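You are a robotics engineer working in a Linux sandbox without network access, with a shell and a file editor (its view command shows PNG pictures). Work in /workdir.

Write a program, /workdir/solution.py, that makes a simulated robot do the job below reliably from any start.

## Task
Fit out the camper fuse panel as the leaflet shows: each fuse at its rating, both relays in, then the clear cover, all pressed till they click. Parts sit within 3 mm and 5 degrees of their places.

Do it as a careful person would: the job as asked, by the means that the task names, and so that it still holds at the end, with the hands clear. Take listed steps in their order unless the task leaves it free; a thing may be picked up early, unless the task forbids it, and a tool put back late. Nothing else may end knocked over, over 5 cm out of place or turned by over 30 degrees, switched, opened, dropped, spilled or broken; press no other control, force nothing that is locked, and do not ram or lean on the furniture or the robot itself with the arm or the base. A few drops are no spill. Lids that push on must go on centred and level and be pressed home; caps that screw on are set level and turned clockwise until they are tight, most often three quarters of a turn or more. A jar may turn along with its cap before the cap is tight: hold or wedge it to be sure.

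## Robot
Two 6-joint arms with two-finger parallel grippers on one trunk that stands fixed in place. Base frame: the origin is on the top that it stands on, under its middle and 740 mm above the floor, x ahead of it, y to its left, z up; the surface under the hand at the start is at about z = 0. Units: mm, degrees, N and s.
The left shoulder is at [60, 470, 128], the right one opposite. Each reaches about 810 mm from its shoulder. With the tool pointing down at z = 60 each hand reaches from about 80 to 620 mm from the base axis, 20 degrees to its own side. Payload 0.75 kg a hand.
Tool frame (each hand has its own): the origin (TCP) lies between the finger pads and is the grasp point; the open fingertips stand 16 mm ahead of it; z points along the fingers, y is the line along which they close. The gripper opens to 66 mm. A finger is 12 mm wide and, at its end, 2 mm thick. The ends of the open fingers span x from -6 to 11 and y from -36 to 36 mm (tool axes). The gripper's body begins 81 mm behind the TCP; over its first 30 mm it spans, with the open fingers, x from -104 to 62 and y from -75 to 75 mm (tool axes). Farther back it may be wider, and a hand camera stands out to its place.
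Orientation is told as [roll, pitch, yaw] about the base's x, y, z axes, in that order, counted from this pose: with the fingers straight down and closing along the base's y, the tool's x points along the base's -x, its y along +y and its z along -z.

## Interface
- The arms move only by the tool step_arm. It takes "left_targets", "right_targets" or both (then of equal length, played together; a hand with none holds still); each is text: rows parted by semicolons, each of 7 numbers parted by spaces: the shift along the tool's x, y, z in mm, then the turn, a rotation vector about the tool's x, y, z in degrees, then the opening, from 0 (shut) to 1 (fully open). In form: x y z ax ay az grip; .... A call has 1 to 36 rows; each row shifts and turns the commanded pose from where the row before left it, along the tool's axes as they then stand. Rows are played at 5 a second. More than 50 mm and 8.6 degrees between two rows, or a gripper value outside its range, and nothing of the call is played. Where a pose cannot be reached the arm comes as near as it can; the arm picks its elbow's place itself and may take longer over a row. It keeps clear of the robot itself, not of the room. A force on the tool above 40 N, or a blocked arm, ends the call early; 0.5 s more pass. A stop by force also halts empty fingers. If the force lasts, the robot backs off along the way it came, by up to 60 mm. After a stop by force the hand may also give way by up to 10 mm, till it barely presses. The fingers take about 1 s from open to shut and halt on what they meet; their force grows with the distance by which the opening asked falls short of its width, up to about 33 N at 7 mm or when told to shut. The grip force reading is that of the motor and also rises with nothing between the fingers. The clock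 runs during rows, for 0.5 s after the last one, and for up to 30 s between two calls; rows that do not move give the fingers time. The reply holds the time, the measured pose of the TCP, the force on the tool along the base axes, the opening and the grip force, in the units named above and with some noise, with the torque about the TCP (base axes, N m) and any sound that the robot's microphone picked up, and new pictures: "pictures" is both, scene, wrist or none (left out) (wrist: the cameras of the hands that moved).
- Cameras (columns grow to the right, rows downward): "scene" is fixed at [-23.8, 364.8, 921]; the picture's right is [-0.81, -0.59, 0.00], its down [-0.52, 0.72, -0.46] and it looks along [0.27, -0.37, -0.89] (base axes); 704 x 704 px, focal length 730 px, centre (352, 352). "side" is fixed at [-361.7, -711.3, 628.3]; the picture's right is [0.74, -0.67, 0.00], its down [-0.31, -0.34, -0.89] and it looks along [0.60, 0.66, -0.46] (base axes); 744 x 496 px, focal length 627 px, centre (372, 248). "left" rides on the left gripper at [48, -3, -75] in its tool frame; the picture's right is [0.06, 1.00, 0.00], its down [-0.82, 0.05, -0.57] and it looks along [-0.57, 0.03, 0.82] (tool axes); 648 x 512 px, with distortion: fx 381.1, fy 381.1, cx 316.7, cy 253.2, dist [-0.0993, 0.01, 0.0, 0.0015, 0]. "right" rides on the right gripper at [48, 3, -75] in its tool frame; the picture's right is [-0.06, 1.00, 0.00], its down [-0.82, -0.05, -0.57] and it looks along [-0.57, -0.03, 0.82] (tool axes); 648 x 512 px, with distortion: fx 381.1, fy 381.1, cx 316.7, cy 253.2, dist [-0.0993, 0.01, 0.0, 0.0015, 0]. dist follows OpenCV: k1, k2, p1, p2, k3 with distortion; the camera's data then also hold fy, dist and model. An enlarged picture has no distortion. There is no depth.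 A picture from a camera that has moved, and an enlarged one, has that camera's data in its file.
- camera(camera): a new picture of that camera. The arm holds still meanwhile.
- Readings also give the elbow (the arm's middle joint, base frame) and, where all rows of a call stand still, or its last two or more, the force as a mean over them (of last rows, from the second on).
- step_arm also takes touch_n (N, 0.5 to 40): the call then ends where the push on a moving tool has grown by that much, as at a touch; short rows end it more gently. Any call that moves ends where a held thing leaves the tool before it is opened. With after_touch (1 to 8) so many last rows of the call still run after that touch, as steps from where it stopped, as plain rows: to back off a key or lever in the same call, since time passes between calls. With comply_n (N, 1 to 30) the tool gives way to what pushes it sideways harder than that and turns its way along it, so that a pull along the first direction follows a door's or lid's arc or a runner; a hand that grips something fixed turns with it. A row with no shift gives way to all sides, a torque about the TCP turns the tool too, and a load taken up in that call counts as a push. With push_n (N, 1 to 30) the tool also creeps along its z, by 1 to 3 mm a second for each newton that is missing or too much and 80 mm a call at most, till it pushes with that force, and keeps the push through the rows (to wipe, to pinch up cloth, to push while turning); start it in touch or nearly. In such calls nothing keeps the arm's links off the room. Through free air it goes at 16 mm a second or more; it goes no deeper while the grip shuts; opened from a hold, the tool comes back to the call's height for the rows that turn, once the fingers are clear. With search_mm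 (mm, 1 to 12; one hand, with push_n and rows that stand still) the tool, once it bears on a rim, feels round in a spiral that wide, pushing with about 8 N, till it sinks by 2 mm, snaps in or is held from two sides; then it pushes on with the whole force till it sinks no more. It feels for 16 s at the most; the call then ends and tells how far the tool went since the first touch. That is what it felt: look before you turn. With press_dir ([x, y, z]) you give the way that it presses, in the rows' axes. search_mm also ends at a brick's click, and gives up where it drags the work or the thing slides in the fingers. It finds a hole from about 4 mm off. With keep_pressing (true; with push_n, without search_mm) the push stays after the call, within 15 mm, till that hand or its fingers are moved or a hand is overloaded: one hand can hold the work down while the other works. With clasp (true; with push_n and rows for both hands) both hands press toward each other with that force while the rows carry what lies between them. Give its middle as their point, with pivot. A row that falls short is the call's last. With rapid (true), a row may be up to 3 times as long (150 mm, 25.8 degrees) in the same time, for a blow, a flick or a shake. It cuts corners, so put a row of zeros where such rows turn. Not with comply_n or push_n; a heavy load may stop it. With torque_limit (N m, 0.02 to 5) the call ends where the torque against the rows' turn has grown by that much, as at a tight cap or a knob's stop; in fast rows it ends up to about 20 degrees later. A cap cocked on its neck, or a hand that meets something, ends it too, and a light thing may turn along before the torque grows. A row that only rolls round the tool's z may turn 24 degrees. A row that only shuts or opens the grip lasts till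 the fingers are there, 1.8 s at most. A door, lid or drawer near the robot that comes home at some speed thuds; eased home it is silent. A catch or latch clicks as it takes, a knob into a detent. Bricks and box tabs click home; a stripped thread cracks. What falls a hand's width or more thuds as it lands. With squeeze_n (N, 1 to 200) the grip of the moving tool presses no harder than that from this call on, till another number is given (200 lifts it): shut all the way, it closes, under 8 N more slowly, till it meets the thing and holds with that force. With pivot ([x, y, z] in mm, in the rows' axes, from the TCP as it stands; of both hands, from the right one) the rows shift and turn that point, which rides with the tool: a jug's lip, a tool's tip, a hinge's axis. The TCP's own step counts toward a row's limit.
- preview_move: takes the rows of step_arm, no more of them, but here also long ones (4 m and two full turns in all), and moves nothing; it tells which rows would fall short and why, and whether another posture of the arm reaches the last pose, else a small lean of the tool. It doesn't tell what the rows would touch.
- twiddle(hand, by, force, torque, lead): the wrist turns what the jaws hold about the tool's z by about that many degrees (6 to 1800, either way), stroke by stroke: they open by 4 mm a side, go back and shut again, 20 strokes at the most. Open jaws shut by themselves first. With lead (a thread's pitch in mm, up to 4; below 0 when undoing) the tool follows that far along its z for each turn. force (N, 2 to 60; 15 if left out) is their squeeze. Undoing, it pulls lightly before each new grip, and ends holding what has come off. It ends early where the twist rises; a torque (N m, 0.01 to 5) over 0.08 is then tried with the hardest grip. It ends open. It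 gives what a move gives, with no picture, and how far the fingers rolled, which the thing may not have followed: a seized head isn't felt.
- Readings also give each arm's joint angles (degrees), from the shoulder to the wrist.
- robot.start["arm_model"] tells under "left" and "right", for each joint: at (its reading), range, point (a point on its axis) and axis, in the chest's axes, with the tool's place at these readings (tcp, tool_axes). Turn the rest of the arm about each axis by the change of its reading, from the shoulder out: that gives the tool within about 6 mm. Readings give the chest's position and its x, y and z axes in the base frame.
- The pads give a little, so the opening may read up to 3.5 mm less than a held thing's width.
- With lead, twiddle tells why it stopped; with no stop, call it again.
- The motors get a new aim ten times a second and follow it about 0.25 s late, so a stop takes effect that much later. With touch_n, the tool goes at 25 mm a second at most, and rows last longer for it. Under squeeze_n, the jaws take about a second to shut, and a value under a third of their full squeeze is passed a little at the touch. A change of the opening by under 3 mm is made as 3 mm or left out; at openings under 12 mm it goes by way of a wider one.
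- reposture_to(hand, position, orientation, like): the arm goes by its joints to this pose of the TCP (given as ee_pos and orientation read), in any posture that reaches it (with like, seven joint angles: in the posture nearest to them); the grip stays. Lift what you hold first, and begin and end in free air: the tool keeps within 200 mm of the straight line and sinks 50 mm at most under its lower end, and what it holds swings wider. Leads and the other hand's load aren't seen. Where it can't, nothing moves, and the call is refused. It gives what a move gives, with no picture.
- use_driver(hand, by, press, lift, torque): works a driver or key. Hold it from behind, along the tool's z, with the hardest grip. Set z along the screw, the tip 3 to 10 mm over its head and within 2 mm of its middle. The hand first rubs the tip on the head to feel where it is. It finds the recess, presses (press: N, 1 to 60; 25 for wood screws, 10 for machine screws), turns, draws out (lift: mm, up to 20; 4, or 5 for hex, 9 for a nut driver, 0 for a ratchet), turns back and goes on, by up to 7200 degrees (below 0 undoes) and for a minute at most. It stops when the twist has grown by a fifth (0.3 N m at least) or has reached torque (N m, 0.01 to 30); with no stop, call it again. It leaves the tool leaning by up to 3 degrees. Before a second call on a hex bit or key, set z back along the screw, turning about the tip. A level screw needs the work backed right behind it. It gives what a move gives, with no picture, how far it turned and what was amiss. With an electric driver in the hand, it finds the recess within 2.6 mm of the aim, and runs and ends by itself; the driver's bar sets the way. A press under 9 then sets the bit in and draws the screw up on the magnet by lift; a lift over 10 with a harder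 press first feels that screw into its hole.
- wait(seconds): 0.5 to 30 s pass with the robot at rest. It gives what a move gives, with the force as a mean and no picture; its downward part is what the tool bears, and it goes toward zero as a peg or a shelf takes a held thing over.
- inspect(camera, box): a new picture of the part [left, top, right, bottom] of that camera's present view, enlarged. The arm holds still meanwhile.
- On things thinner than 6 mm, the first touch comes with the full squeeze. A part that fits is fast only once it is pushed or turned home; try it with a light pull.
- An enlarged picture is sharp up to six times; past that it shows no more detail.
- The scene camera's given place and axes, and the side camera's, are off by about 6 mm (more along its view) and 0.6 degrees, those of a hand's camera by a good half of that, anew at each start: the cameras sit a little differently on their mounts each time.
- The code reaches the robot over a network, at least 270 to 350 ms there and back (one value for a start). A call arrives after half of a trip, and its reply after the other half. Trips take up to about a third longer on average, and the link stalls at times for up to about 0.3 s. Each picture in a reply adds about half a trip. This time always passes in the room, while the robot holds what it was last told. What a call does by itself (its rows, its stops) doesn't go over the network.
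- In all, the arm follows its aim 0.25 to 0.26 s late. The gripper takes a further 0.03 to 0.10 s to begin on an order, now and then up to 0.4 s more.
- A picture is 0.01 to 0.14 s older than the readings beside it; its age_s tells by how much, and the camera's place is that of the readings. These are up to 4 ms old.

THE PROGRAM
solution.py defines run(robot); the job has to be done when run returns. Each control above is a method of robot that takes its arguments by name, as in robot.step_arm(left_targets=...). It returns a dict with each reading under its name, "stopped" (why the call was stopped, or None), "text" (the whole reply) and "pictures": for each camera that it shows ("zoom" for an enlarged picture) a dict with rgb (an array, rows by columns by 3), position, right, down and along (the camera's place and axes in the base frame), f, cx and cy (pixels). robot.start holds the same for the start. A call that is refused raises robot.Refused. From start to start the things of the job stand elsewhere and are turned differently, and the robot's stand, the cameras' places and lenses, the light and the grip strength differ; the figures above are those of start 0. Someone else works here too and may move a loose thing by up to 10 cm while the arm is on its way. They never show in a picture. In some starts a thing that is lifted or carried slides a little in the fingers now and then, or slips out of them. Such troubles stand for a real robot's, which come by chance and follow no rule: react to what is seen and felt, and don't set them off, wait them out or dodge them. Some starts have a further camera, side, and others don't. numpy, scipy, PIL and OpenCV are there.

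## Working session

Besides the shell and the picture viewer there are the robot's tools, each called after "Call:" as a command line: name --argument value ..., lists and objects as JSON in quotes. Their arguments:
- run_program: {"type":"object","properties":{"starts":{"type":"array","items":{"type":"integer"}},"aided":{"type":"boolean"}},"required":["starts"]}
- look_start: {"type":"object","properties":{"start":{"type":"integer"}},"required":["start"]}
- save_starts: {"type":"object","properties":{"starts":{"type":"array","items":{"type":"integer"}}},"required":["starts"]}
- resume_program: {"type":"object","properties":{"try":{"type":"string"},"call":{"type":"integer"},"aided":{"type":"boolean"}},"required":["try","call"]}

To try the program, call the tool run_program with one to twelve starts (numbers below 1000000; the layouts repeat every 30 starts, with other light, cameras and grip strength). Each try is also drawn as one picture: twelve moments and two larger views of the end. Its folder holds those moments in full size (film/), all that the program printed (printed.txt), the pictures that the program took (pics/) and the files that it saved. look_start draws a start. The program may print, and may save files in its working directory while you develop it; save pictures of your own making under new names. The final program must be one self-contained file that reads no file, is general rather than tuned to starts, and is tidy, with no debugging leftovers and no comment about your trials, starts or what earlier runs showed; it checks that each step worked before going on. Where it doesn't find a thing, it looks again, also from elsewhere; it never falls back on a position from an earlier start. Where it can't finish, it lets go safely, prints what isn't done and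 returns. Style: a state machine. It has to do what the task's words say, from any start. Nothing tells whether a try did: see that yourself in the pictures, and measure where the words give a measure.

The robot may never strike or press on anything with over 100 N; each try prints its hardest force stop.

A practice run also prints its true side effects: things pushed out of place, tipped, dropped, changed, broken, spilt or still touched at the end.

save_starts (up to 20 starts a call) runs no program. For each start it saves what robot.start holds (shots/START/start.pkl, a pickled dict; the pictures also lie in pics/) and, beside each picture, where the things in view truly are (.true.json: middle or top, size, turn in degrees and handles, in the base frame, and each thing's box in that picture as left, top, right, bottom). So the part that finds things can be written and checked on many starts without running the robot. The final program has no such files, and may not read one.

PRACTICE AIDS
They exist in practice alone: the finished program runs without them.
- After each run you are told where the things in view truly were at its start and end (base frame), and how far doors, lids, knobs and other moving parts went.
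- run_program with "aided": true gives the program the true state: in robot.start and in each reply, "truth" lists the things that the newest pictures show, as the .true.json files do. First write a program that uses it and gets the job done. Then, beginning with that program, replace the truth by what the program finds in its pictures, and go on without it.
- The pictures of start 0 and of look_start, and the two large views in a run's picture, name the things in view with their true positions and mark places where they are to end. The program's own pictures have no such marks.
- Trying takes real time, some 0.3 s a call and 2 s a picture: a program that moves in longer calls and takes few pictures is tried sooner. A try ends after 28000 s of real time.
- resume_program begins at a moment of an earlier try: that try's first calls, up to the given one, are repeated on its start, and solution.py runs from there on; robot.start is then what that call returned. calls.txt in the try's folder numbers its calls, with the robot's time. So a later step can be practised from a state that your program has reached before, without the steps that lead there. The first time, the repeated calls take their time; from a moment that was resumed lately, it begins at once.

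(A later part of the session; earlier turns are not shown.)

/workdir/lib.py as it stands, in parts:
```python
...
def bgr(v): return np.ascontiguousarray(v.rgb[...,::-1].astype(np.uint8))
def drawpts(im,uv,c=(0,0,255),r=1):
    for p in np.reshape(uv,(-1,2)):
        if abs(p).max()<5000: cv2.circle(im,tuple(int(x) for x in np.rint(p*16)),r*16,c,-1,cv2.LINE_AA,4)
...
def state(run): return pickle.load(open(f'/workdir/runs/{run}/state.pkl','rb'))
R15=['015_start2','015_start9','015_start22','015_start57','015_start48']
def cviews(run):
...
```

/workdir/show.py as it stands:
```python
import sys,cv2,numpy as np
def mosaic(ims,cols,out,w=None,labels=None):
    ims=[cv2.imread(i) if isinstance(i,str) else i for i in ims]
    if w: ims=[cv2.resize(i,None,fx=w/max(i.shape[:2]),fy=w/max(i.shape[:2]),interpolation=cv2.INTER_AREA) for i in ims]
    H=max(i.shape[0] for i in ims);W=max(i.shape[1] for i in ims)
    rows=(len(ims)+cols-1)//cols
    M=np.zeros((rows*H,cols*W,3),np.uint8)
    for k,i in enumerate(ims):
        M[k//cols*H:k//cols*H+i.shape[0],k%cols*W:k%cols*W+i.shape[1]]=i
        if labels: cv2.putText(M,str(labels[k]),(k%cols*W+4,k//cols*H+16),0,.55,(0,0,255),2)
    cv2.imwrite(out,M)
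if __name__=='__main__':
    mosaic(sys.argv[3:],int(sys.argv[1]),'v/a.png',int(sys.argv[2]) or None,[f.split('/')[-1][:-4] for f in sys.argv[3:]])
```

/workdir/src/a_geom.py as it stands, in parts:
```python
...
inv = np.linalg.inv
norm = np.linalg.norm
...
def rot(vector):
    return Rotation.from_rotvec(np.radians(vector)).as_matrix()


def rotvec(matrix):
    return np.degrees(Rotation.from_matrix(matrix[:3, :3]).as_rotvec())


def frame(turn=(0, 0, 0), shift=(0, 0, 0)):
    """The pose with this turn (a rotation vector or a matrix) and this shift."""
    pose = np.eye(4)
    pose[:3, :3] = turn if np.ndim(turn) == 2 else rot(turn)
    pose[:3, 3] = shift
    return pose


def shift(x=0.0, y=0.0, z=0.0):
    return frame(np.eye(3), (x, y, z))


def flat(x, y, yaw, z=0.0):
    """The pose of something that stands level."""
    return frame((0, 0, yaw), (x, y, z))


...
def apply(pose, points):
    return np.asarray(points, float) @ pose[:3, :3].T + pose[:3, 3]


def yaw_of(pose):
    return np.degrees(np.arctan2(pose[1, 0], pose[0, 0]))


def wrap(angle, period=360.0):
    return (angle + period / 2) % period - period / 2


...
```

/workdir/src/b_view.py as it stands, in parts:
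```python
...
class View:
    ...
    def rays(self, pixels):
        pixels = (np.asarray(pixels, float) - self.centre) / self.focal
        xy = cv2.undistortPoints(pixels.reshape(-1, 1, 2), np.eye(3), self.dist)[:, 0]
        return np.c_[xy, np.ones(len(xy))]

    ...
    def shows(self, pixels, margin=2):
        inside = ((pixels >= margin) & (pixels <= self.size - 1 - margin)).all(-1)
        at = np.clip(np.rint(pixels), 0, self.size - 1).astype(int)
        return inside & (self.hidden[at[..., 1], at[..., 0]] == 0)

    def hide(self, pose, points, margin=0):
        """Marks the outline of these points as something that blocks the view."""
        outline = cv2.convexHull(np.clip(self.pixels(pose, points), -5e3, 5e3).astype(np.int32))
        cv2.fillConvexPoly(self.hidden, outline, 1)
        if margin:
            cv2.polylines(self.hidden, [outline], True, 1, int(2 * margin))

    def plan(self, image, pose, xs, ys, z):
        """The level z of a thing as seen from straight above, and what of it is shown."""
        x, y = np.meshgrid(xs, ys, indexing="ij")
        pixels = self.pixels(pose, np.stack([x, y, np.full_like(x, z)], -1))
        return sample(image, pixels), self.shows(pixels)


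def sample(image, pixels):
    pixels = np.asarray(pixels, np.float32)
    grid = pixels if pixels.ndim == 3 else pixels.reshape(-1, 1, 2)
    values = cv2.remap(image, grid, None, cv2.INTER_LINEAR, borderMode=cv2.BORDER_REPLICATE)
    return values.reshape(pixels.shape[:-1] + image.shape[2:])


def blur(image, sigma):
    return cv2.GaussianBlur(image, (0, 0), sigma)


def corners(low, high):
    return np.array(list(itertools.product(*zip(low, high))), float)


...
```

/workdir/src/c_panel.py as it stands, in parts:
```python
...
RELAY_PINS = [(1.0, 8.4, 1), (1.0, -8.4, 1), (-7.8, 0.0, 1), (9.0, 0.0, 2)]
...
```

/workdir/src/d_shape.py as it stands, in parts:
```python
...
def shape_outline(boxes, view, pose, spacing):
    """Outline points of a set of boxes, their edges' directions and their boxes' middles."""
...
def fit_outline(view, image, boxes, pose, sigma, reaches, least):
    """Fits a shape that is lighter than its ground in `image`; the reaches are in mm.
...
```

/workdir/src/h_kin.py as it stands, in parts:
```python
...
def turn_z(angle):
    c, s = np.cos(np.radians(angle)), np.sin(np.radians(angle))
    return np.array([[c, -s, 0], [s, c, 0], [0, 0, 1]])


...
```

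View /workdir/v/a.png

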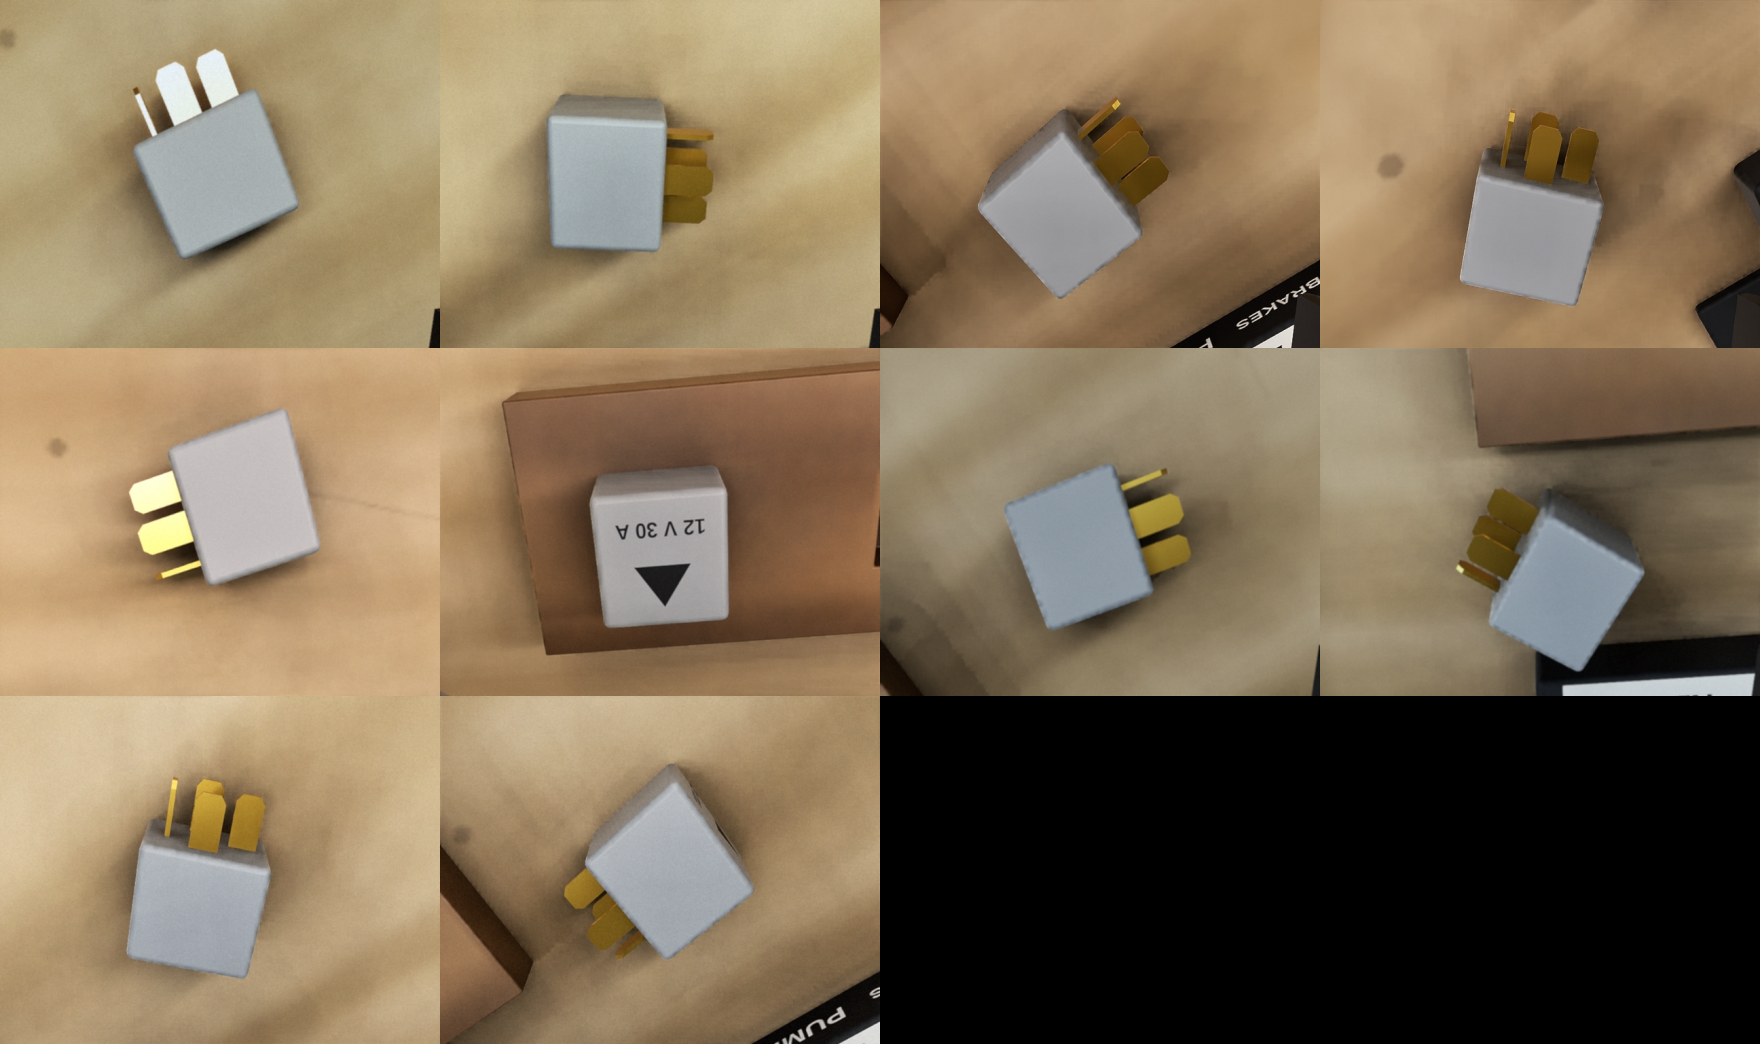

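```bash
cd /workdir; cat > src/e_colour.py <<'E'

# ---------------------------------------------------------------------------
# Colours, with the bench's wood as the reference
# ---------------------------------------------------------------------------
WOOD = np.array([1.0, 0.85, 0.65])
# The cameras' tone curve makes hue and saturation depend on brightness; these
# tables give them at the brightnesses in LEVELS.
LEVELS = [40, 70, 120, 200, 250]
WOOD_SATURATION = [0.45, 0.43, 0.40, 0.34, 0.27]
VIVID_SATURATION = [0.86, 0.79, 0.68, 0.60, 0.48]
HUE_RANGES = {"red": (-20, [7, 8, 10, 12, 13]), "orange": ([7, 8, 10, 12, 13], [22, 25, 29, 35, 40]),
              "yellow": ([31, 32, 34, 38, 42], 75), "green": (80, 165), "blue": (200, 250),
              "purple": (255, 320), "brown": (15, [28.5, 28.5, 28.7, 30.5, 31.5]),
              "wood": ([28.5, 28.5, 28.7, 30.5, 31.5], 42)}


def ramp(values, zero, one):
    return np.clip((values - zero) / (one - zero), 0, 1)


def bench_colour(views):
    """The commonest colour of the bench in one camera's pictures, red taken as 1."""
    seen = []
    for view in views:
        image, shown = view.plan(view.rgb, np.eye(4), np.arange(100, 480, 4.0),
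                                 np.arange(-500, 350, 4.0), 0.0)
        seen.append(image[shown & (image[..., 0] > 70) & (image.max(axis=2) < 250)])
    seen = np.vstack(seen)
    tints = np.log((seen[:, 1:] + 1) / seen[:, :1])
    tint = np.median(tints, axis=0)
    for reach in (0.2, 0.1, 0.06):
        tint = np.median(tints[norm(tints - tint, axis=1) < reach], axis=0)
    return np.r_[1.0, np.exp(tint)]


def tones(view):
    """Hue, saturation and brightness of a picture after white balance."""
    balanced = blur(view.rgb, 0.7) * (WOOD / view.bench).astype(np.float32)
    hue, saturation, value = cv2.split(cv2.cvtColor(balanced, cv2.COLOR_RGB2HSV))
    return wrap(hue - 150) + 150, saturation * value / (value + 4), value


def likeness(view, colour):
    """How much each pixel looks like this colour, from 0 to 1."""
    hue, saturation, value = tones(view)

    def limit(table):
        return np.interp(value, LEVELS, np.broadcast_to(table, len(LEVELS)))

    paleness = 1 - saturation / limit(WOOD_SATURATION)
    if colour == "grey":
        like = ramp(paleness, 0.15, 0.55) * ramp(value, 35, 75)
    elif colour == "clear":
        like = ramp(paleness, 0.05, 0.55) * ramp(value, 50, 80)
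    elif colour == "white":
        like = ramp(paleness, 0.3, 0.6) * ramp(value, 70, 110)
    else:
        low, high = map(limit, HUE_RANGES[colour])
        like = ramp(np.minimum(hue - low, high - hue), -1.5, 1.5) * ramp(saturation * value, 8, 20)
        vivid = ramp(saturation - limit(VIVID_SATURATION), -0.08, 0.08)
        if colour in ("brown", "wood"):
            like *= ramp(paleness, 0.4, 0.2) * (1 - vivid)
        else:
            like *= vivid if colour in ("orange", "yellow") else ramp(saturation, 0.3, 0.5)
    return like.astype(np.float32)
E
cat > src/f_parts.py <<'E'

# ---------------------------------------------------------------------------
# The things on the bench
# ---------------------------------------------------------------------------
CUBE_TURNS = [frame(turn) for turn in Rotation.create_group("O").as_matrix().round()]


class Shape:
    """A body of rounded boxes with its origin under its middle, and the pins below it."""

    def __init__(self, boxes, pins=(), mark=None):
        self.boxes, self.pins, self.mark = boxes, pins, mark
        self.points = np.vstack([corners(low, high) for low, high, _ in boxes])
        self.low, self.high = self.points.min(axis=0), self.points.max(axis=0)
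        self.middle, self.size = (self.low + self.high) / 2, self.high - self.low
        self.pin_length = max([-low[2] for low, _ in pins], default=0.0)
        self.all_points = np.vstack([self.points] + [corners(*pin) for pin in pins])
        self.twins = [np.eye(4)] if mark is not None else [np.eye(4), flat(0, 0, 180)]

    def centre(self, pose):
        return apply(pose, self.middle)

    def placed(self, turn, centre):
        """The pose with this turn that has the body's middle at `centre`."""
        return frame(turn[:3, :3], centre) @ shift(*-self.middle)

    def foot(self, pose):
        """The height of the body's lowest point."""
        return apply(pose, self.points)[:, 2].min()

    def look_alikes(self):
        """The turns about its middle that leave the body's outline about the same."""
        return [turn for turn in CUBE_TURNS
                if abs(abs(turn[:3, :3]) @ self.size - self.size).max() < 4]


FUSE = Shape([((-14, -3.72, 0), (14, 3.72, 20), 0.5), ((-14.5, -4.45, 18.8), (14.5, 4.45, 21.4), 1.0)],
             [((x - 4, -0.4, -12.7), (x + 4, 0.4, 0)) for x in (-8.35, 8.35)])
RELAY = Shape([((-14, -14, 0), (14, 14, 25), 1.0)],
              [((x - a, y - b, -11), (x + a, y + b, 0)) for x, y, kind in RELAY_PINS
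               for a, b in [(3.15, 0.4) if kind == 1 else (0.4, 3.15)]],
              mark=np.array([(1.5, -5.5, 25), (1.5, 5.5, 25), (9.8, 0, 25)]))
COVER = Shape([((-23.5, -126.5, 0), (23.5, 126.5, 40), 1.0)])
FUSE_HOLDER = Shape([((-30, -125, 0), (30, 125, 20), 0.0)])
RELAY_HOLDER = Shape([((-30, -65, 0), (30, 65, 20), 0.0)])
E
cat > src/g_find.py <<'E'

# ---------------------------------------------------------------------------
# Finding things: roughly on a map of the bench, then closely in one picture
# ---------------------------------------------------------------------------
CELL = 2.5
MAP_X, MAP_Y = np.arange(-20, 760, CELL), np.arange(-740, 500, CELL)


def disc(radius):
    return cv2.getStructuringElement(cv2.MORPH_ELLIPSE, (2 * int(radius) + 1,) * 2)


def bench_map(views, colour, z):
    """For each cell of the level z, the evidence for a colour: from -1 to 1, and 0 if unseen."""
    total = count = 0.0
    for view in views:
        like, shown = view.plan(likeness(view, colour), np.eye(4), MAP_X, MAP_Y, z)
        steepness = view.pose[2, 3] / np.hypot(view.pose[2, 3], np.hypot(
            MAP_X[:, None] - view.pose[0, 3], MAP_Y - view.pose[1, 3]))
        weight = shown * (steepness > 0.45) * steepness ** 2
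        total, count = total + weight * (2 * like - 1), count + weight
    return (total / np.maximum(count, 0.15)).astype(np.float32)


def spot_area(evidence, low, high, yaws, rim=12.0):
    """The level pose at which a rectangle is best filled and its rim clear, and how well."""
    steps = np.arange(-int((max(norm(low), norm(high)) + rim) / CELL), 1) * CELL
    grid = np.stack(np.meshgrid(*[np.r_[steps, -steps[-2::-1]]] * 2, indexing="ij"), -1)
    best = (-1.0, None)
    for yaw in yaws:
        local = grid @ turn_z(yaw)[:2, :2]
        beyond = np.maximum(low - local, local - high).max(axis=2)
        inside = ramp(beyond, CELL / 2, -CELL / 2).astype(np.float32)
        around = ((beyond > CELL) & (beyond < rim)).astype(np.float32)
        score = (cv2.filter2D(evidence, -1, inside, borderType=cv2.BORDER_CONSTANT)
                 - cv2.filter2D(np.maximum(evidence, 0), -1, around, borderType=cv2.BORDER_CONSTANT))
        r, c = np.unravel_index(score.argmax(), score.shape)
        if score[r, c] / inside.sum() > best[0]:
            best = (score[r, c] / inside.sum(), flat(MAP_X[r], MAP_Y[c], yaw))
    return best


def spot_patches(views, colour, radius, z):
    """Places of lone patches of a colour, the clearest first, each with its score."""
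    found = []
    core, outer = (disc(r / CELL).astype(np.float32) for r in (radius, radius + 26))
    gap = disc((radius + 18) / CELL)
    outer -= np.pad(gap, (len(outer) - len(gap)) // 2)
    for view in views:
        like = np.maximum(bench_map([view], colour, z), 0)
        like = cv2.morphologyEx(like, cv2.MORPH_CLOSE, disc(2))
        score = cv2.filter2D(like, -1, core / core.sum()) - cv2.filter2D(like, -1, outer / outer.sum())
        score = blur(score, 1.5)
        for r, c in np.argwhere((score == cv2.dilate(score, gap)) & (score > 0.15)):
            found.append((score[r, c], np.array([MAP_X[r], MAP_Y[c], z])))
    places = []
    for score, place in sorted(found, key=lambda item: -item[0]):
        if all(norm(place - other) > 28 for _, other in places):
            places.append((score, place))
    return places


def stencil(size, polygons):
    """An image in which the convex hulls of these sets of pixels are filled."""
    image = np.zeros(size[::-1], np.uint8)
    for pixels in polygons:
        hull = cv2.convexHull(np.rint(np.clip(pixels, -2e3, 2e3) * 8).astype(np.int32))
        cv2.fillConvexPoly(image, hull, 1, cv2.LINE_8, 3)
    return image


def match_shape(view, like, shape, poses, reach):
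    """The best of these poses, each slid across the line of sight by up to `reach` mm."""
    centre = shape.centre(poses[0])
    depth = apply(inv(view.pose), centre)[2]
    grain = 1.5 if shape.size.max() < 50 else 0.6
    zoom = grain * depth / view.focal[0]
    origin = view.pixels(np.eye(4), centre)
    outlines = [(view.pixels(pose, shape.points) - origin) * zoom for pose in poses]
    half, slack = int(min(abs(np.array(outlines)).max(), 250)) + 5, int(reach * grain)
    steps = np.arange(-half - slack, half + slack + 1) / zoom
    grid = origin + np.stack(np.meshgrid(steps, steps), -1)
    patch = sample(blur(like, 0.4 / zoom), grid)
    evidence = ((2 * patch - 1) * view.shows(grid)).astype(np.float32)
    best = (-np.inf, None, None, 1)
    for pose, outline in zip(poses, outlines):
        inside = stencil((2 * half + 1,) * 2, [outline + half])
        around = cv2.dilate(inside, disc(4)) - inside
        score = (cv2.matchTemplate(evidence, inside.astype(np.float32), cv2.TM_CCORR) - 0.5
                 * cv2.matchTemplate(np.maximum(evidence, 0), around.astype(np.float32), cv2.TM_CCORR))
        if score.max() > best[0]:
            best = (score.max(), pose, np.unravel_index(score.argmax(), score.shape), inside.sum())
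    score, pose, (r, c), area = best
    pixel = view.pixels(pose, shape.middle) + (np.array([c, r]) - slack) / zoom
    depth = apply(inv(view.pose) @ pose, shape.middle)[2]
    return shape.placed(pose, apply(view.pose, view.rays(pixel)[0] * depth)), score / area


def body_image(view, colour, shape, pose):
    """The likeness to a part's colour, with the lettering on it filled in."""
    pixels_per_mm = view.focal[0] / norm(shape.centre(pose) - view.pose[:3, 3])
    return cv2.morphologyEx(likeness(view, colour), cv2.MORPH_CLOSE, disc(1 + 1.2 * pixels_per_mm))


def right_way_up(view, colour, shape, pose):
    """Of the poses with the same outline, the one that the pins and the mark agree with."""
    value = tones(view)[2]
    body = stencil(view.size, [view.pixels(pose, shape.points)])
    if shape is RELAY:
        glare = np.percentile(value[body > 0], 70)
        metal = np.maximum(likeness(view, "yellow"), ramp(value, glare + 25, glare + 45)
                           * (1 - likeness(view, "wood")))
    else:
        metal = 1 - sum(likeness(view, name) for name in ("wood", "brown", colour))
    evidence = (2 * metal - 1) * (view.hidden == 0)

    def agreement(guess):
        eye = (inv(guess) @ view.pose)[:3, 3]
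        pins = stencil(view.size, [view.pixels(guess, corners(*pin)) for pin in shape.pins])
        score = evidence[(pins > 0) & ((body == 0) | (eye[2] < 0))].sum()
        if guess[2, 2] > 0.9:
            score = max(score, 0.0)
        if shape.mark is not None and eye[2] > shape.high[2]:
            middle = shape.mark.mean(axis=0)
            dark, light = (np.median(sample(value, view.pixels(guess, middle + spread * (
                shape.mark - middle)))) for spread in (0.4, -1.1))
            area = cv2.contourArea(view.pixels(guess, shape.mark).astype(np.float32))
            score += 3 * area * (2 * ramp(dark / (light + 1), 0.8, 0.5) - 1)
        return score

    return max((shape.placed(pose @ turn, shape.centre(pose)) for turn in shape.look_alikes()),
               key=agreement)


def fit_part(view, like, shape, pose, sigma, reaches=(2.5, 1.5, 0.8, 0.5, 0.4)):
    """Fits a part's outline, turning it about its middle; gives its pose and the fit's quality."""
    boxes = [(low - shape.middle, high - shape.middle, radius) for low, high, radius in shape.boxes]
    pose, quality = fit_outline(view, like, boxes, pose @ shift(*shape.middle), sigma, reaches, 0.15)
    return pose @ shift(*-shape.middle), quality
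E
cat > t14.py <<'E'
from lib import *
for r in R15:
    V=cviews(r); T=state(r)[1]['T']; pan=state(r)[1]['panel']; print(r)
    def tr(n): return [(t['centre'],t['yaw']) for t in T if n in t['name']]
    vs=[v for v in V if v.tag in('high','cal')]
    for v in vs: v.hide(pan,corners((-44,-150,0),(40,150,29)),2)
    t0=time.time()
    s,L=spot_area(bench_map([v for v in vs if v.tag=='high'],'white',0),np.array([0,-215]),np.array([30,215]),range(-30,31,3),20); print(' leaf',s,(L@shift(96.5))[:2,3],yaw_of(L)-90,tr('leaflet'),time.time()-t0)
    for v in vs:
        pts=corners((-5,-215,0),(198,215,0)); pts=np.vstack([pts,[(96,-215,265),(96,215,265)]])
        v.hide(L,pts,2)
    E=bench_map(vs,'clear',20); s,C=spot_area(E,COVER.low[:2],COVER.high[:2],range(0,180,4)); print(' cover',s,C[:2,3],yaw_of(C)+90,tr('cover'),time.time()-t0)
    B=bench_map(vs,'brown',18); s,F=spot_area(B,FUSE_HOLDER.low[:2],FUSE_HOLDER.high[:2],range(0,180,4)); print(' fh',s,F[:2,3],yaw_of(F)+90,tr('fuse holder'))
    for v in vs: v.hide(C,COVER.points,3)
    for c in('green','red','yellow','blue','orange','purple'): print(' ',c,[(round(float(s),2),p[:2]) for s,p in spot_patches(vs,c,8,35)],tr(c))
    print('  relay',[(round(float(s),2),p[:2]) for s,p in spot_patches(vs,'grey',12,20)],tr('cube'),time.time()-t0)
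    cv2.imwrite(f'v/map{r}.png',np.dstack([E,bench_map(vs,'wood',0),B])[::-1,::-1]*127+127)
mosaic([f'v/map{r}.png' for r in R15],3,'v/a.png')
E
python t14.py
```

```text
015_start2
 leaf 0.47389904 [831.5 285. ] -90.0 [([589.0, -21.0, 133.0], -87.0)] 0.5285022258758545
 cover 0.95753795 [ 360.  -307.5] 190.0 [([364.0, -304.0, 20.0], 11.0)] 1.5706422328948975
 fh 0.47859076 [207.5 162.5] 250.0 [([209.0, 162.0, 10.0], -109.0)]
  green [(0.49, array([195. , 102.5]))] [([189.0, 106.0, 24.0], -109.0)]
  red [(0.92, array([177.5,  60. ])), (0.45, array([615. ,  52.5])), (0.4, array([757.5, -55. ])), (0.34, array([ 757.5, -145. ])), (0.32, array([567.5,   7.5])), (0.31, array([ 572.5, -132.5])), (0.25, array([ 545. , -112.5]))] [([176.0, 68.0, 24.0], -109.0)]
  yellow [(0.95, array([232.5, 207.5]))] [([229.0, 219.0, 24.0], -109.0)]
  blue [(0.76, array([ 600. , -472.5])), (0.74, array([ 652.5, -517.5])), (0.67, array([240., 255.])), (0.29, array([610.,  10.])), (0.27, array([565. , -17.5])), (0.16, array([ 570. , -162.5]))] [([242.0, 257.0, 24.0], -109.0)]
  orange [(0.61, array([212.5, 137.5]))] [([203.0, 143.0, 24.0], -109.0)]
  purple [(0.65, array([215., 180.]))] [([216.0, 181.0, 24.0], -109.0)]
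  relay [(0.97, array([ 170., -280.])), (0.94, array([497.5, -65. ])), (0.9, array([ 492.5, -160. ])), (0.84, array([ 592.5, -495. ])), (0.81, array([570. , 257.5])), (0.81, array([152.5, 430. ])), (0.8, array([ 600. , -217.5])), (0.78, array([ 502.5, -207.5])), (0.77, array([ 590., -260.])), (0.75, array([567.5, -55. ])), (0.73, array([492.5,  12.5])), (0.73, array([487.5, 100. ])), (0.72, array([610. ,  62.5])), (0.7, array([540., -15.])), (0.7, array([660. , 177.5])), (0.7, array([592.5, -32.5])), (0.68, array([487.5,  67.5])), (0.67, array([725. ,  -2.5])), (0.66, array([582.5, 105. ])), (0.63, array([ 570., -185.])), (0.62, array([517.5,  65. ])), (0.6, array([482.5, 167.5])), (0.59, array([552.5,  47.5])), (0.58, array([482.5, -20. ])), (0.57, array([630., -20.])), (0.57, array([ 627.5, -100. ])), (0.55, array([ 700. , -207.5])), (0.54, array([ 527.5, -132.5])), (0.54, array([605.,  25.])), (0.54, array([ 495., -100.])), (0.53, array([ 715., -500.])), (0.51, array([530., -85.])), (0.5, array([572.5, 217.5])), (0.49, array([757.5, -50. ])), (0.49, array([225. , 302.5])), (0.48, array([ 757.5, -105. ])), (0.47, array([ 757.5, -520. ])), (0.46, array([615. , -67.5])), (0.46, array([ 585., -110.])), (0.42, array([237.5, 262.5])), (0.4, array([ 652.5, -222.5])), (0.4, array([185. , 102.5])), (0.39, array([630. , 172.5])), (0.38, array([ 717.5, -300. ])), (0.37, array([540., 170.])), (0.36, array([705., -25.])), (0.36, array([ 715., -415.])), (0.36, array([ 707.5, -140. ])), (0.36, array([715. , -82.5])), (0.36, array([667.5,  -5. ])), (0.36, array([ 717.5, -365. ])), (0.34, array([730.,  55.])), (0.32, array([ 702.5, -540. ])), (0.29, array([ 640., -475.])), (0.28, array([ 757.5, -247.5])), (0.27, array([715. , 497.5])), (0.23, array([ 622.5, -167.5])), (0.23, array([192.5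, 220. ])), (0.2, array([165. ,  82.5]))] [([98.0, -79.0, 14.0], 173.0), ([178.0, -279.0, 14.0], 57.0)] 7.4009339809417725
015_start9
 leaf 0.27659887 [625.31 -72.4 ] -81.0 [([622.0, -70.0, 133.0], -82.0)] 0.4445047378540039
 cover 0.8616697 [ 442.5 -410. ] 90.0 [([439.0, -407.0, 20.0], -89.0)] 1.3667523860931396
 fh 0.39518547 [220.  35.] 258.0 [([220.0, 36.0, 10.0], -101.0)]
  green [(0.65, array([210., -30.]))] [([209.0, -23.0, 24.0], -101.0)]
  red [(0.87, array([200. , -57.5]))] [([202.0, -63.0, 24.0], -101.0)]
  yellow [(0.72, array([230.,  95.])), (0.27, array([ 322.5, -247.5])), (0.26, array([302.5, -27.5]))] [([231.0, 95.0, 24.0], -101.0)]
  blue [(0.88, array([ 660., -515.])), (0.81, array([ 712.5, -572.5])), (0.6, array([247.5, 127.5])), (0.53, array([ 705., -530.]))] [([239.0, 134.0, 24.0], -101.0)]
  orange [(0.9, array([215. ,  12.5]))] [([217.0, 16.0, 24.0], -101.0)]
  purple [(0.64, array([227.5,  52.5]))] [([224.0, 55.0, 24.0], -101.0)]
  relay [(0.98, array([305., -60.])), (0.97, array([ 337.5, -287.5])), (0.79, array([ 642.5, -540. ])), (0.54, array([145., 435.])), (0.51, array([232.5, 132.5])), (0.4, array([687.5, 427.5])), (0.39, array([145. , 497.5])), (0.35, array([ 707.5, -525. ])), (0.34, array([ 755., -595.])), (0.29, array([ 142.5, -512.5])), (0.19, array([207.5, -32.5])), (0.19, array([757.5, 497.5])), (0.17, array([230., 170.])), (0.16, array([222.5,  52.5])), (0.16, array([757.5, 317.5]))] [([305.0, -53.0, 14.0], 97.0), ([335.0, -275.0, 14.0], 136.0)] 6.981497764587402
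015_start22
 leaf 0.31727883 [824.   87.5] -90.0 [([584.0, 48.0, 133.0], -99.0)] 0.4396803379058838
 cover 0.8043881 [490.  -17.5] 262.0 [([419.0, -310.0, 20.0], -37.0)] 1.4448482990264893
 fh 0.4593777 [285.   87.5] 246.0 [([291.0, 86.0, 10.0], -114.0)]
  green [(0.87, array([265. ,  22.5]))] [([267.0, 31.0, 24.0], -114.0)]
  red [(0.9, array([247.5,  -7.5])), (0.39, array([572.5, 105. ])), (0.24, array([540., -25.])), (0.23, array([565. , 177.5])), (0.22, array([532.5,   5. ]))] [([251.0, -6.0, 24.0], -114.0)]
  yellow [(0.89, array([312.5, 132.5])), (0.24, array([562.5, 105. ]))] [([315.0, 141.0, 24.0], -114.0)]
  blue [(0.87, array([ 710. , -587.5])), (0.8, array([ 657.5, -462.5])), (0.72, array([ 712.5, -527.5])), (0.6, array([332.5, 167.5])), (0.3, array([552.5,  90. ])), (0.21, array([532.5, -55. ]))] [([331.0, 178.0, 24.0], -114.0)]
  orange [(0.68, array([287.5,  62.5])), (0.29, array([547.5,  75. ])), (0.2, array([587.5, 102.5]))] [([283.0, 68.0, 24.0], -114.0)]
  purple [(0.79, array([300. ,  97.5]))] [([299.0, 104.0, 24.0], -114.0)]
  relay [(0.99, array([ 257.5, -157.5])), (0.88, array([ 515., -375.])), (0.87, array([672.5, -82.5])), (0.84, array([ 657.5, -495. ])), (0.84, array([572.5,  55. ])), (0.82, array([142.5, 432.5])), (0.81, array([ 547.5, -162.5])), (0.75, array([ 380., -290.])), (0.74, array([ 592.5, -515. ])), (0.74, array([620. ,  -7.5])), (0.72, array([ 572.5, -257.5])), (0.72, array([632.5, -87.5])), (0.71, array([ 322.5, -262.5])), (0.71, array([ 675., -570.])), (0.71, array([622.5, -45. ])), (0.7, array([542.5,   2.5])), (0.69, array([137.5, 497.5])), (0.68, array([652.5, 122.5])), (0.67, array([587.5, -52.5])), (0.67, array([677.5,   0. ])), (0.66, array([672.5, -42.5])), (0.65, array([652.5,  75. ])), (0.64, array([535., -65.])), (0.64, array([757.5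, 475. ])), (0.63, array([ 450. , -352.5])), (0.63, array([320. , 207.5])), (0.63, array([757.5, 327.5])), (0.62, array([675. , 272.5])), (0.61, array([ 655. , -192.5])), (0.6, array([ 522.5, -137.5])), (0.6, array([632.5, 272.5])), (0.6, array([507.5, 152.5])), (0.59, array([ 610. , -157.5])), (0.57, array([585. ,  82.5])), (0.55, array([515. , 257.5])), (0.55, array([562.5, 305. ])), (0.53, array([ 340., -230.])), (0.5, array([535. , -97.5])), (0.47, array([ 672.5, -142.5])), (0.46, array([552.5, 112.5])), (0.45, array([ 452.5, -312.5])), (0.42, array([600. , 207.5])), (0.41, array([490. , 182.5])), (0.41, array([572.5, 155. ])), (0.38, array([ 580. , -157.5])), (0.37, array([565. ,  27.5])), (0.37, array([680. , 187.5])), (0.37, array([290., 120.])), (0.37, array([757.5, 387.5])), (0.36, array([657.5,  27.5])), (0.36, array([672.5,  95. ])), (0.36, array([582.5, 265. ])), (0.32, array([ 700., -465.])), (0.31, array([ 757.5, -165. ])), (0.29, array([255.,  45.])), (0.27, array([ 757.5, -237.5])), (0.27, array([ 497.5, -347.5])), (0.24, array([277.5, -92.5])), (0.21, array([240. , 192.5])), (0.19, array([685. , 477.5])), (0.17, array([ 750., -590.])), (0.16, array([ 745., -550.])), (0.15, array([ 735. , -507.5]))] [([119.0, -68.0, 14.0], -74.0), ([275.0, -157.0, 27.0], -90.0)] 6.079910755157471
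015_start57
 leaf 0.35658383 [626.37  52.55] -87.0 [([618.0, 47.0, 133.0], -86.0)] 0.4242539405822754
 cover 0.89332575 [ 417.5 -282.5] 142.0 [([408.0, -285.0, 20.0], 141.0)] 1.2964959144592285
 fh 0.22606076 [157.5  75. ] 94.0 [([154.0, 74.0, 10.0], -87.0)]
  green [(0.41, array([170.,  20.]))] [([157.0, 14.0, 24.0], -87.0)]
  red [(0.87, array([162.5, -20. ]))] [([158.0, -26.0, 24.0], -87.0)]
  yellow [(0.44, array([302.5,  67.5]))] [([151.0, 134.0, 24.0], -87.0)]
  blue [(0.85, array([ 715., -545.])), (0.71, array([ 715., -475.])), (0.68, array([ 707.5, -437.5])), (0.65, array([ 662.5, -410. ])), (0.2, array([150., 175.]))] [([149.0, 174.0, 24.0], -87.0)]
  orange [(0.37, array([167.5,  57.5]))] [([155.0, 54.0, 24.0], -87.0)]
  purple [(0.19, array([167.5, 100. ]))] [([153.0, 94.0, 24.0], -87.0)]
  relay [(0.98, array([282.5,  50. ])), (0.95, array([ 340. , -117.5])), (0.8, array([ 602.5, -452.5])), (0.7, array([ 515., -675.])), (0.7, array([ 712.5, -585. ])), (0.68, array([ 682.5, -500. ])), (0.64, array([ 757.5, -500. ])), (0.6, array([ 615., -520.])), (0.58, array([ 655., -435.])), (0.24, array([157.5,   5. ])), (0.2, array([147.5, 445. ]))] [([284.0, 53.0, 14.0], 78.0), ([332.0, -128.0, 14.0], -121.0)] 6.033298015594482
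015_start48
 leaf 0.48784497 [821.5  85. ] -90.0 [([632.0, 60.0, 133.0], -77.0)] 0.46055006980895996
 cover 0.821803 [ 282.5 -430. ] 266.0 [([284.0, -422.0, 20.0], -93.0)] 1.4085361957550049
 fh 0.44843063 [272.5 130. ] 98.0 [([275.0, 129.0, 10.0], -84.0)]
  green [(0.69, array([275. ,  67.5]))] [([282.0, 69.0, 24.0], -84.0)]
  red [(0.95, array([282.5,  27.5])), (0.37, array([600. , 172.5])), (0.32, array([605. ,  92.5])), (0.25, array([612.5, -27.5])), (0.25, array([630., -50.]))] [([286.0, 30.0, 24.0], -84.0)]
  yellow [(0.96, array([267.5, 182.5])), (0.39, array([297.5, -92.5])), (0.22, array([190., -45.]))] [([268.0, 189.0, 24.0], -84.0)]
  blue [(0.78, array([260. , 227.5])), (0.76, array([ 660. , -512.5])), (0.54, array([ 697.5, -530. ])), (0.29, array([602.5,  67.5]))] [([264.0, 228.0, 24.0], -84.0)]
  orange [(0.75, array([270. , 107.5]))] [([277.0, 109.0, 24.0], -84.0)]
  purple [(0.7, array([267.5, 147.5]))] [([273.0, 149.0, 24.0], -84.0)]
  relay [(0.98, array([297.5, -62.5])), (0.98, array([197.5, -77.5])), (0.86, array([485., 220.])), (0.85, array([ 577.5, -100. ])), (0.79, array([147.5, 432.5])), (0.77, array([642.5, 140. ])), (0.75, array([627.5, -57.5])), (0.72, array([ 637.5, -125. ])), (0.72, array([ 567.5, -142.5])), (0.71, array([532.5,  50. ])), (0.71, array([145. , 497.5])), (0.71, array([665.,   0.])), (0.7, array([497.5, 137.5])), (0.7, array([540. ,  -7.5])), (0.7, array([ 685., -155.])), (0.66, array([675., -70.])), (0.64, array([677.5, 272.5])), (0.62, array([572.5,  17.5])), (0.59, array([585., 115.])), (0.58, array([525., 265.])), (0.56, array([517.5,  80. ])), (0.56, array([555. , -52.5])), (0.54, array([627.5, 227.5])), (0.54, array([577.5,  65. ])), (0.51, array([655. ,  52.5])), (0.48, array([257.5, 245. ])), (0.48, array([602.5, -27.5])),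 (0.44, array([265., 160.])), (0.41, array([585. , 152.5])), (0.38, array([677.5,  77.5])), (0.37, array([672.5, 210. ])), (0.37, array([677.5, 145. ])), (0.37, array([ 655., -100.])), (0.36, array([507.5, 170. ])), (0.36, array([605. , 257.5])), (0.35, array([ 700., -525.])), (0.32, array([275. ,  77.5])), (0.31, array([687.5, 427.5])), (0.31, array([757.5, 497.5])), (0.31, array([757.5, 455. ])), (0.3, array([757.5, 380. ])), (0.3, array([757.5, 325. ])), (0.18, array([ 757.5, -555. ]))] [([197.0, -77.0, 14.0], 137.0), ([301.0, -70.0, 14.0], -82.0)] 6.3563477993011475[ WARN:0@8.505] global loadsave.cpp:1063 imwrite_ Unsupported depth image for selected encoder is fallbacked to CV_8U.
```

View /workdir/v/a.png

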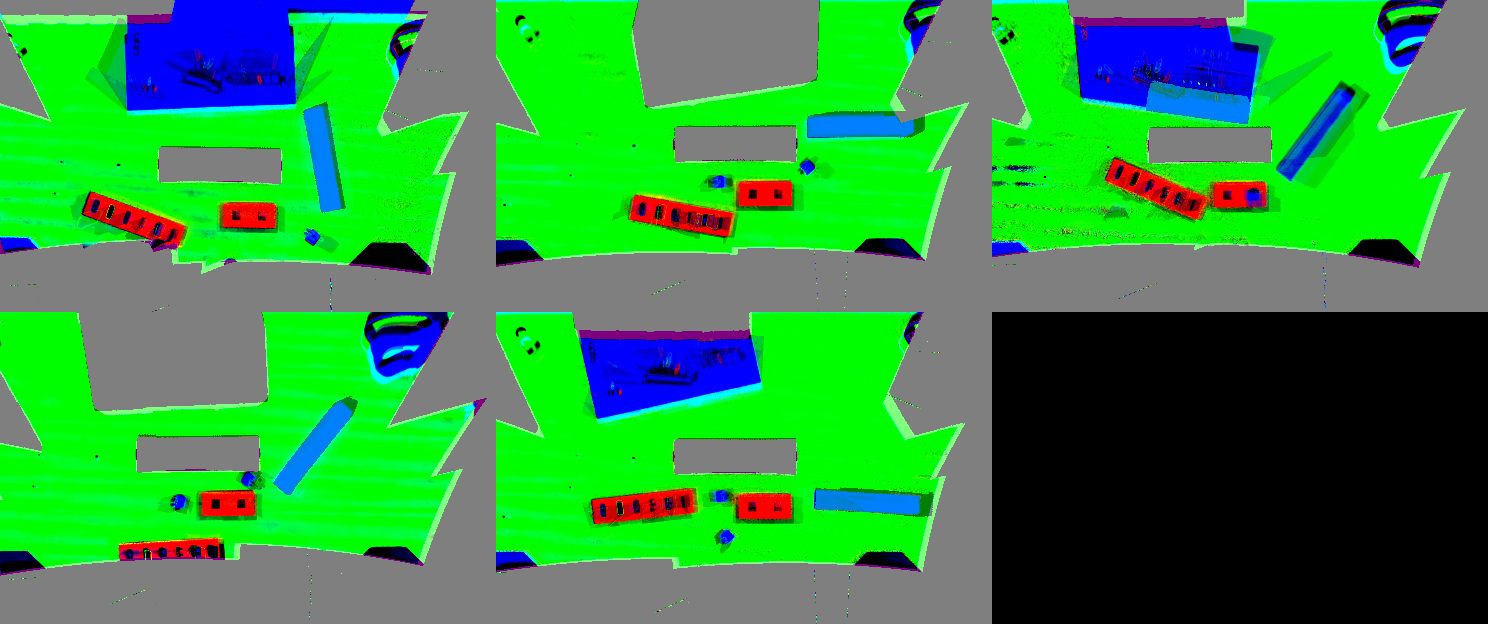

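```bash
cd /workdir; python - <<'E'
import re
s=open('src/g_find.py').read()
s=s.replace("np.arange(-20, 760, CELL), np.arange(-740, 500, CELL)","np.arange(-20, 690, CELL), np.arange(-740, 480, CELL)")
s=s.replace("""        around = ((beyond > CELL) & (beyond < rim)).astype(np.float32)
        score = (cv2.filter2D(evidence, -1, inside, borderType=cv2.BORDER_CONSTANT)
                 - cv2.filter2D(np.maximum(evidence, 0), -1, around, borderType=cv2.BORDER_CONSTANT))
""","""        template = 2 * inside - (beyond < rim)
        score = cv2.filter2D(evidence, -1, template, borderType=cv2.BORDER_CONSTANT)
""").replace("""        if score[r, c] / inside.sum() > best[0]:
            best = (score[r, c] / inside.sum(), flat(MAP_X[r], MAP_Y[c], yaw))""","""        if score[r, c] / abs(template).sum() > best[0]:
            best = (score[r, c] / abs(template).sum(), flat(MAP_X[r], MAP_Y[c], yaw))""")
s+='''

def level(shape, pose):
    """The nearest pose in which the body rests on one of its faces."""
    up = pose[2, :3]
    face = pose[:3, :3] @ (np.sign(up) * (abs(up) == abs(up).max()))
    axis = np.cross(face, (0, 0, 1))
    turn = rot(axis / max(norm(axis), 1e-9) * np.degrees(np.arccos(min(face[2], 1.0))))
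    return shape.placed(turn @ pose[:3, :3], shape.centre(pose))


def find_part(view, colour, shape, centre, reach):
    """A resting part's pose from a picture of the place, and how well it fits."""
    rests = [np.eye(4)] if shape is not FUSE else [np.eye(4), frame((90, 0, 0)), frame((0, 90, 0))]
    poses = [shape.placed(flat(0, 0, yaw) @ rest, centre)
             for rest in rests for yaw in range(0, 90 if shape is RELAY else 180, 9)]
    like = body_image(view, colour, shape, poses[0])
    pose, fill = match_shape(view, like, shape, poses, reach)
    if fill < 0.3:
        return pose, 0.0
    pose, _ = fit_part(view, like, shape, pose, (5, 5, 5, 15, 15, 15), (4, 3, 2))
    pose = right_way_up(view, colour, shape, pose)
    pose, _ = fit_part(view, like, shape, pose, (5, 5, 5, 15, 15, 15), (3, 2, 1))
    pose = right_way_up(view, colour, shape, pose)
    return fit_part(view, like, shape, pose, (5, 5, 5, 15, 15, 15))
'''
open('src/g_find.py','w').write(s)
E
cat >> lib.py <<'E'
def drawshape(v,shape,P,im=None,k=1):
    im=bgr(v) if im is None else im
    drawpts(im,v.pixels(P,shape_outline(shape.boxes,v,P,1.5)[0]),(0,0,255),1)
    for p in shape.pins: cv2.polylines(im,[cv2.convexHull(v.pixels(P,corners(*p)).astype(np.int32))],True,(255,0,0))
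    if shape.mark is not None: cv2.polylines(im,[v.pixels(P,shape.mark).astype(np.int32)],True,(0,255,0))
    return im
E
cat > t15.py <<'E'
from lib import *
ims=[]
for r in R15:
    V=cviews(r); T=state(r)[1]['T']; pan=state(r)[1]['panel']; print(r)
    def tr(n): return [(t['centre'],t['yaw']) for t in T if n in t['name']]
    vs=[v for v in V if v.tag in('high','cal')]
    s,L=spot_area(bench_map([v for v in vs if v.tag=='high'],'white',0),np.array([0,-215]),np.array([30,215]),range(-30,31,3),20); print(' leaf',round(s,2),(L@shift(96.5))[:2,3],yaw_of(L)-90,tr('leaflet'))
    for tag in('relay','relayz'):
      for v,t in zip([v for v in V if v.tag==tag],tr('cube')):
        t0=time.time(); P,q=find_part(v,'grey',RELAY,np.array(t[0])+[6,-8,0],25); c=apply(P,[0,0,7])
        print(' ',tag,round(q,2),c-t[0],'up',P[2,:3],'tilt',rotvec(P@inv(level(RELAY,P))),round(time.time()-t0,2))
        if tag=='relayz': ims.append(drawshape(v,RELAY,P))
    for v,n in zip([v for v in V if v.tag=='fuse'],('yellow','green')):
      for n in (n,'orange') if n=='green' else (n,'blue'):
        t=tr(n)[0]; P,q=find_part(v,n,FUSE,np.array(t[0])+[6,-8,6],25); c=apply(P,[0,0,4.4])
        print(' ',n,round(q,2),c-t[0],'up',P[2,:3],round(wrap(yaw_of(P)-t[1]-90,180),1))
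mosaic(ims,4,'v/a.png',440)
E
python t15.py
```

```text
015_start2
 leaf 0.48 [394.   42.5] -90.0 [([589.0, -21.0, 133.0], -87.0)]
  relay 0.87 [-3.76  0.86  0.76] up [ 0.03 -0.99  0.1 ] tilt [-2.37 -5.29 -0.  ] 0.25
  relay 0.87 [-5.91  1.02 -0.2 ] up [-1.    0.01 -0.01] tilt [ 0.18 -1.11 -0.  ] 0.23
  relayz 0.81 [-4.34  0.96 -0.35] up [ 0.03 -1.    0.02] tilt [-1.85 -0.62  0.  ] 0.22
  relayz 0.79 [-5.9   0.72 -2.09] up [ 0. -1.  0.] tilt [-0.1   0.23  0.  ] 0.22
  yellow 0.9 [-1.43  1.38  4.85] up [-0.    0.01  1.  ] -0.4
  blue 0.99 [ 1.51  1.03 -1.73] up [-0.    0.01  1.  ] -1.3
  green 0.79 [-0.76  1.89 -0.07] up [ 0.02 -0.    1.  ] -1.7
  orange 0.91 [-3.54  0.78  5.12] up [-0.    0.01  1.  ] -1.4
015_start9
 leaf 0.49 [446.37  -4.95] -87.0 [([622.0, -70.0, 133.0], -82.0)]
  relay 0.8 [-1.59 -1.02 -0.88] up [-1.    0.    0.08] tilt [-4.7  -0.72  0.  ] 0.2
  relay 0.84 [0.06 0.3  0.24] up [-1.    0.01  0.08] tilt [-2.99 -3.64  0.  ] 0.19
  relayz 0.68 [-1.49 -1.69 -1.99] up [ 0.01 -0.99  0.14] tilt [-7.83 -0.41  0.  ] 0.19
  relayz 0.67 [ 0.62 -0.62 -1.5 ] up [ 0.02 -0.99  0.16] tilt [-7.52 -5.31  0.  ] 0.19
  yellow 0.9 [-4.07 -0.57 12.45] up [-0.13  0.05  0.99] 0.1
  blue 0.86 [-2.43  0.35 -0.2 ] up [-0.    0.02  1.  ] 0.8
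  green 0.0 [ 0.45  0.46 -3.91] up [0. 0. 1.] 2.0
  orange 0.83 [-3.86 -1.87  7.05] up [-0.01  0.05  1.  ] 0.6
015_start22
 leaf 0.48 [443.87  50.05] -87.0 [([584.0, 48.0, 133.0], -99.0)]
  relay 0.55 [-6.5   6.44 -2.73] up [ 0.08 -0.8   0.59] tilt [-36.42  -5.66   0.  ] 0.2
  relay 1.0 [-3.28  2.75  0.69] up [0.01 0.   1.  ] tilt [ 0.02 -0.36 -0.  ] 0.19
  relayz 0.97 [-3.67  1.29 -0.06] up [ 0.02 -1.   -0.01] tilt [-0.5  -1.02  0.  ] 0.19
  relayz 1.0 [-2.89  2.74 -1.33] up [-0.  0.  1.] tilt [ 0.12  0.04 -0.  ] 0.19
  yellow 0.92 [-7.45  1.6   7.97] up [0.   0.02 1.  ] 0.5
  blue 0.96 [-5.57  3.53 -0.81] up [-0.   -0.01  1.  ] 0.6
  green 0.84 [-5.16  2.55  2.02] up [ 0.01 -0.01  1.  ] 0.9
  orange 0.83 [-8.67 -1.96 11.  ] up [-0.01  0.    1.  ] 0.6
015_start57
 leaf 0.46 [456.37  52.55] -87.0 [([618.0, 47.0, 133.0], -86.0)]
  relay 0.95 [3.1  2.16 3.85] up [-0.02 -1.   -0.02] tilt [ 1.02 -1.67 -0.  ] 0.19
  relay 0.69 [5.91 2.7  2.38] up [-0.99 -0.15  0.07] tilt [-1.65 -9.45  0.  ] 0.2
  relayz 0.95 [3.22 2.34 0.68] up [-0.03 -1.   -0.04] tilt [ 2.   -2.06 -0.  ] 0.2
  relayz 0.79 [ 6.21  2.88 -2.21] up [-0.01 -1.   -0.01] tilt [-0.07  0.54  0.  ] 0.2
  yellow 0.89 [1.4  0.45 4.76] up [0. 0. 1.] 0.5
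  blue 0.98 [1.26 0.84 1.47] up [-0.01  0.01  1.  ] 1.4
  green 0.92 [ 3.76  0.18 19.78] up [-0.03  0.01 -1.  ] 0.2
  orange 0.97 [ 3.2  -0.59  3.43] up [0.   0.01 1.  ] 0.4
015_start48
 leaf 0.49 [449. -10.] -90.0 [([632.0, 60.0, 133.0], -77.0)]
  relay 0.82 [-1.63 -0.35 -1.78] up [-0.01 -1.    0.09] tilt [-3.09 -4.12  0.  ] 0.19
  relay 0.94 [-2.24  0.37 -2.23] up [ 0.02 -1.   -0.01] tilt [-0.6  -0.96 -0.  ] 0.19
  relayz 0.82 [-2.02 -0.12 -2.47] up [-0.   -1.    0.03] tilt [-1.25 -1.47  0.  ] 0.18
  relayz 0.82 [-2.43 -0.05 -1.74] up [ 0.01 -1.   -0.06] tilt [-3.64 -0.78  0.  ] 0.18
  yellow 0.92 [-4.89 -0.68 14.31] up [ 0.15 -0.09  0.98] 0.1
  blue 0.78 [-2.08  2.05 13.29] up [-0.04  0.01 -1.  ] -0.4
  green 0.82 [-5.65  2.8   8.94] up [0.02 0.11 0.99] 1.2
  orange 0.86 [-3.11 -0.02  4.54] up [-0.02 -0.02  1.  ] 0.8
```

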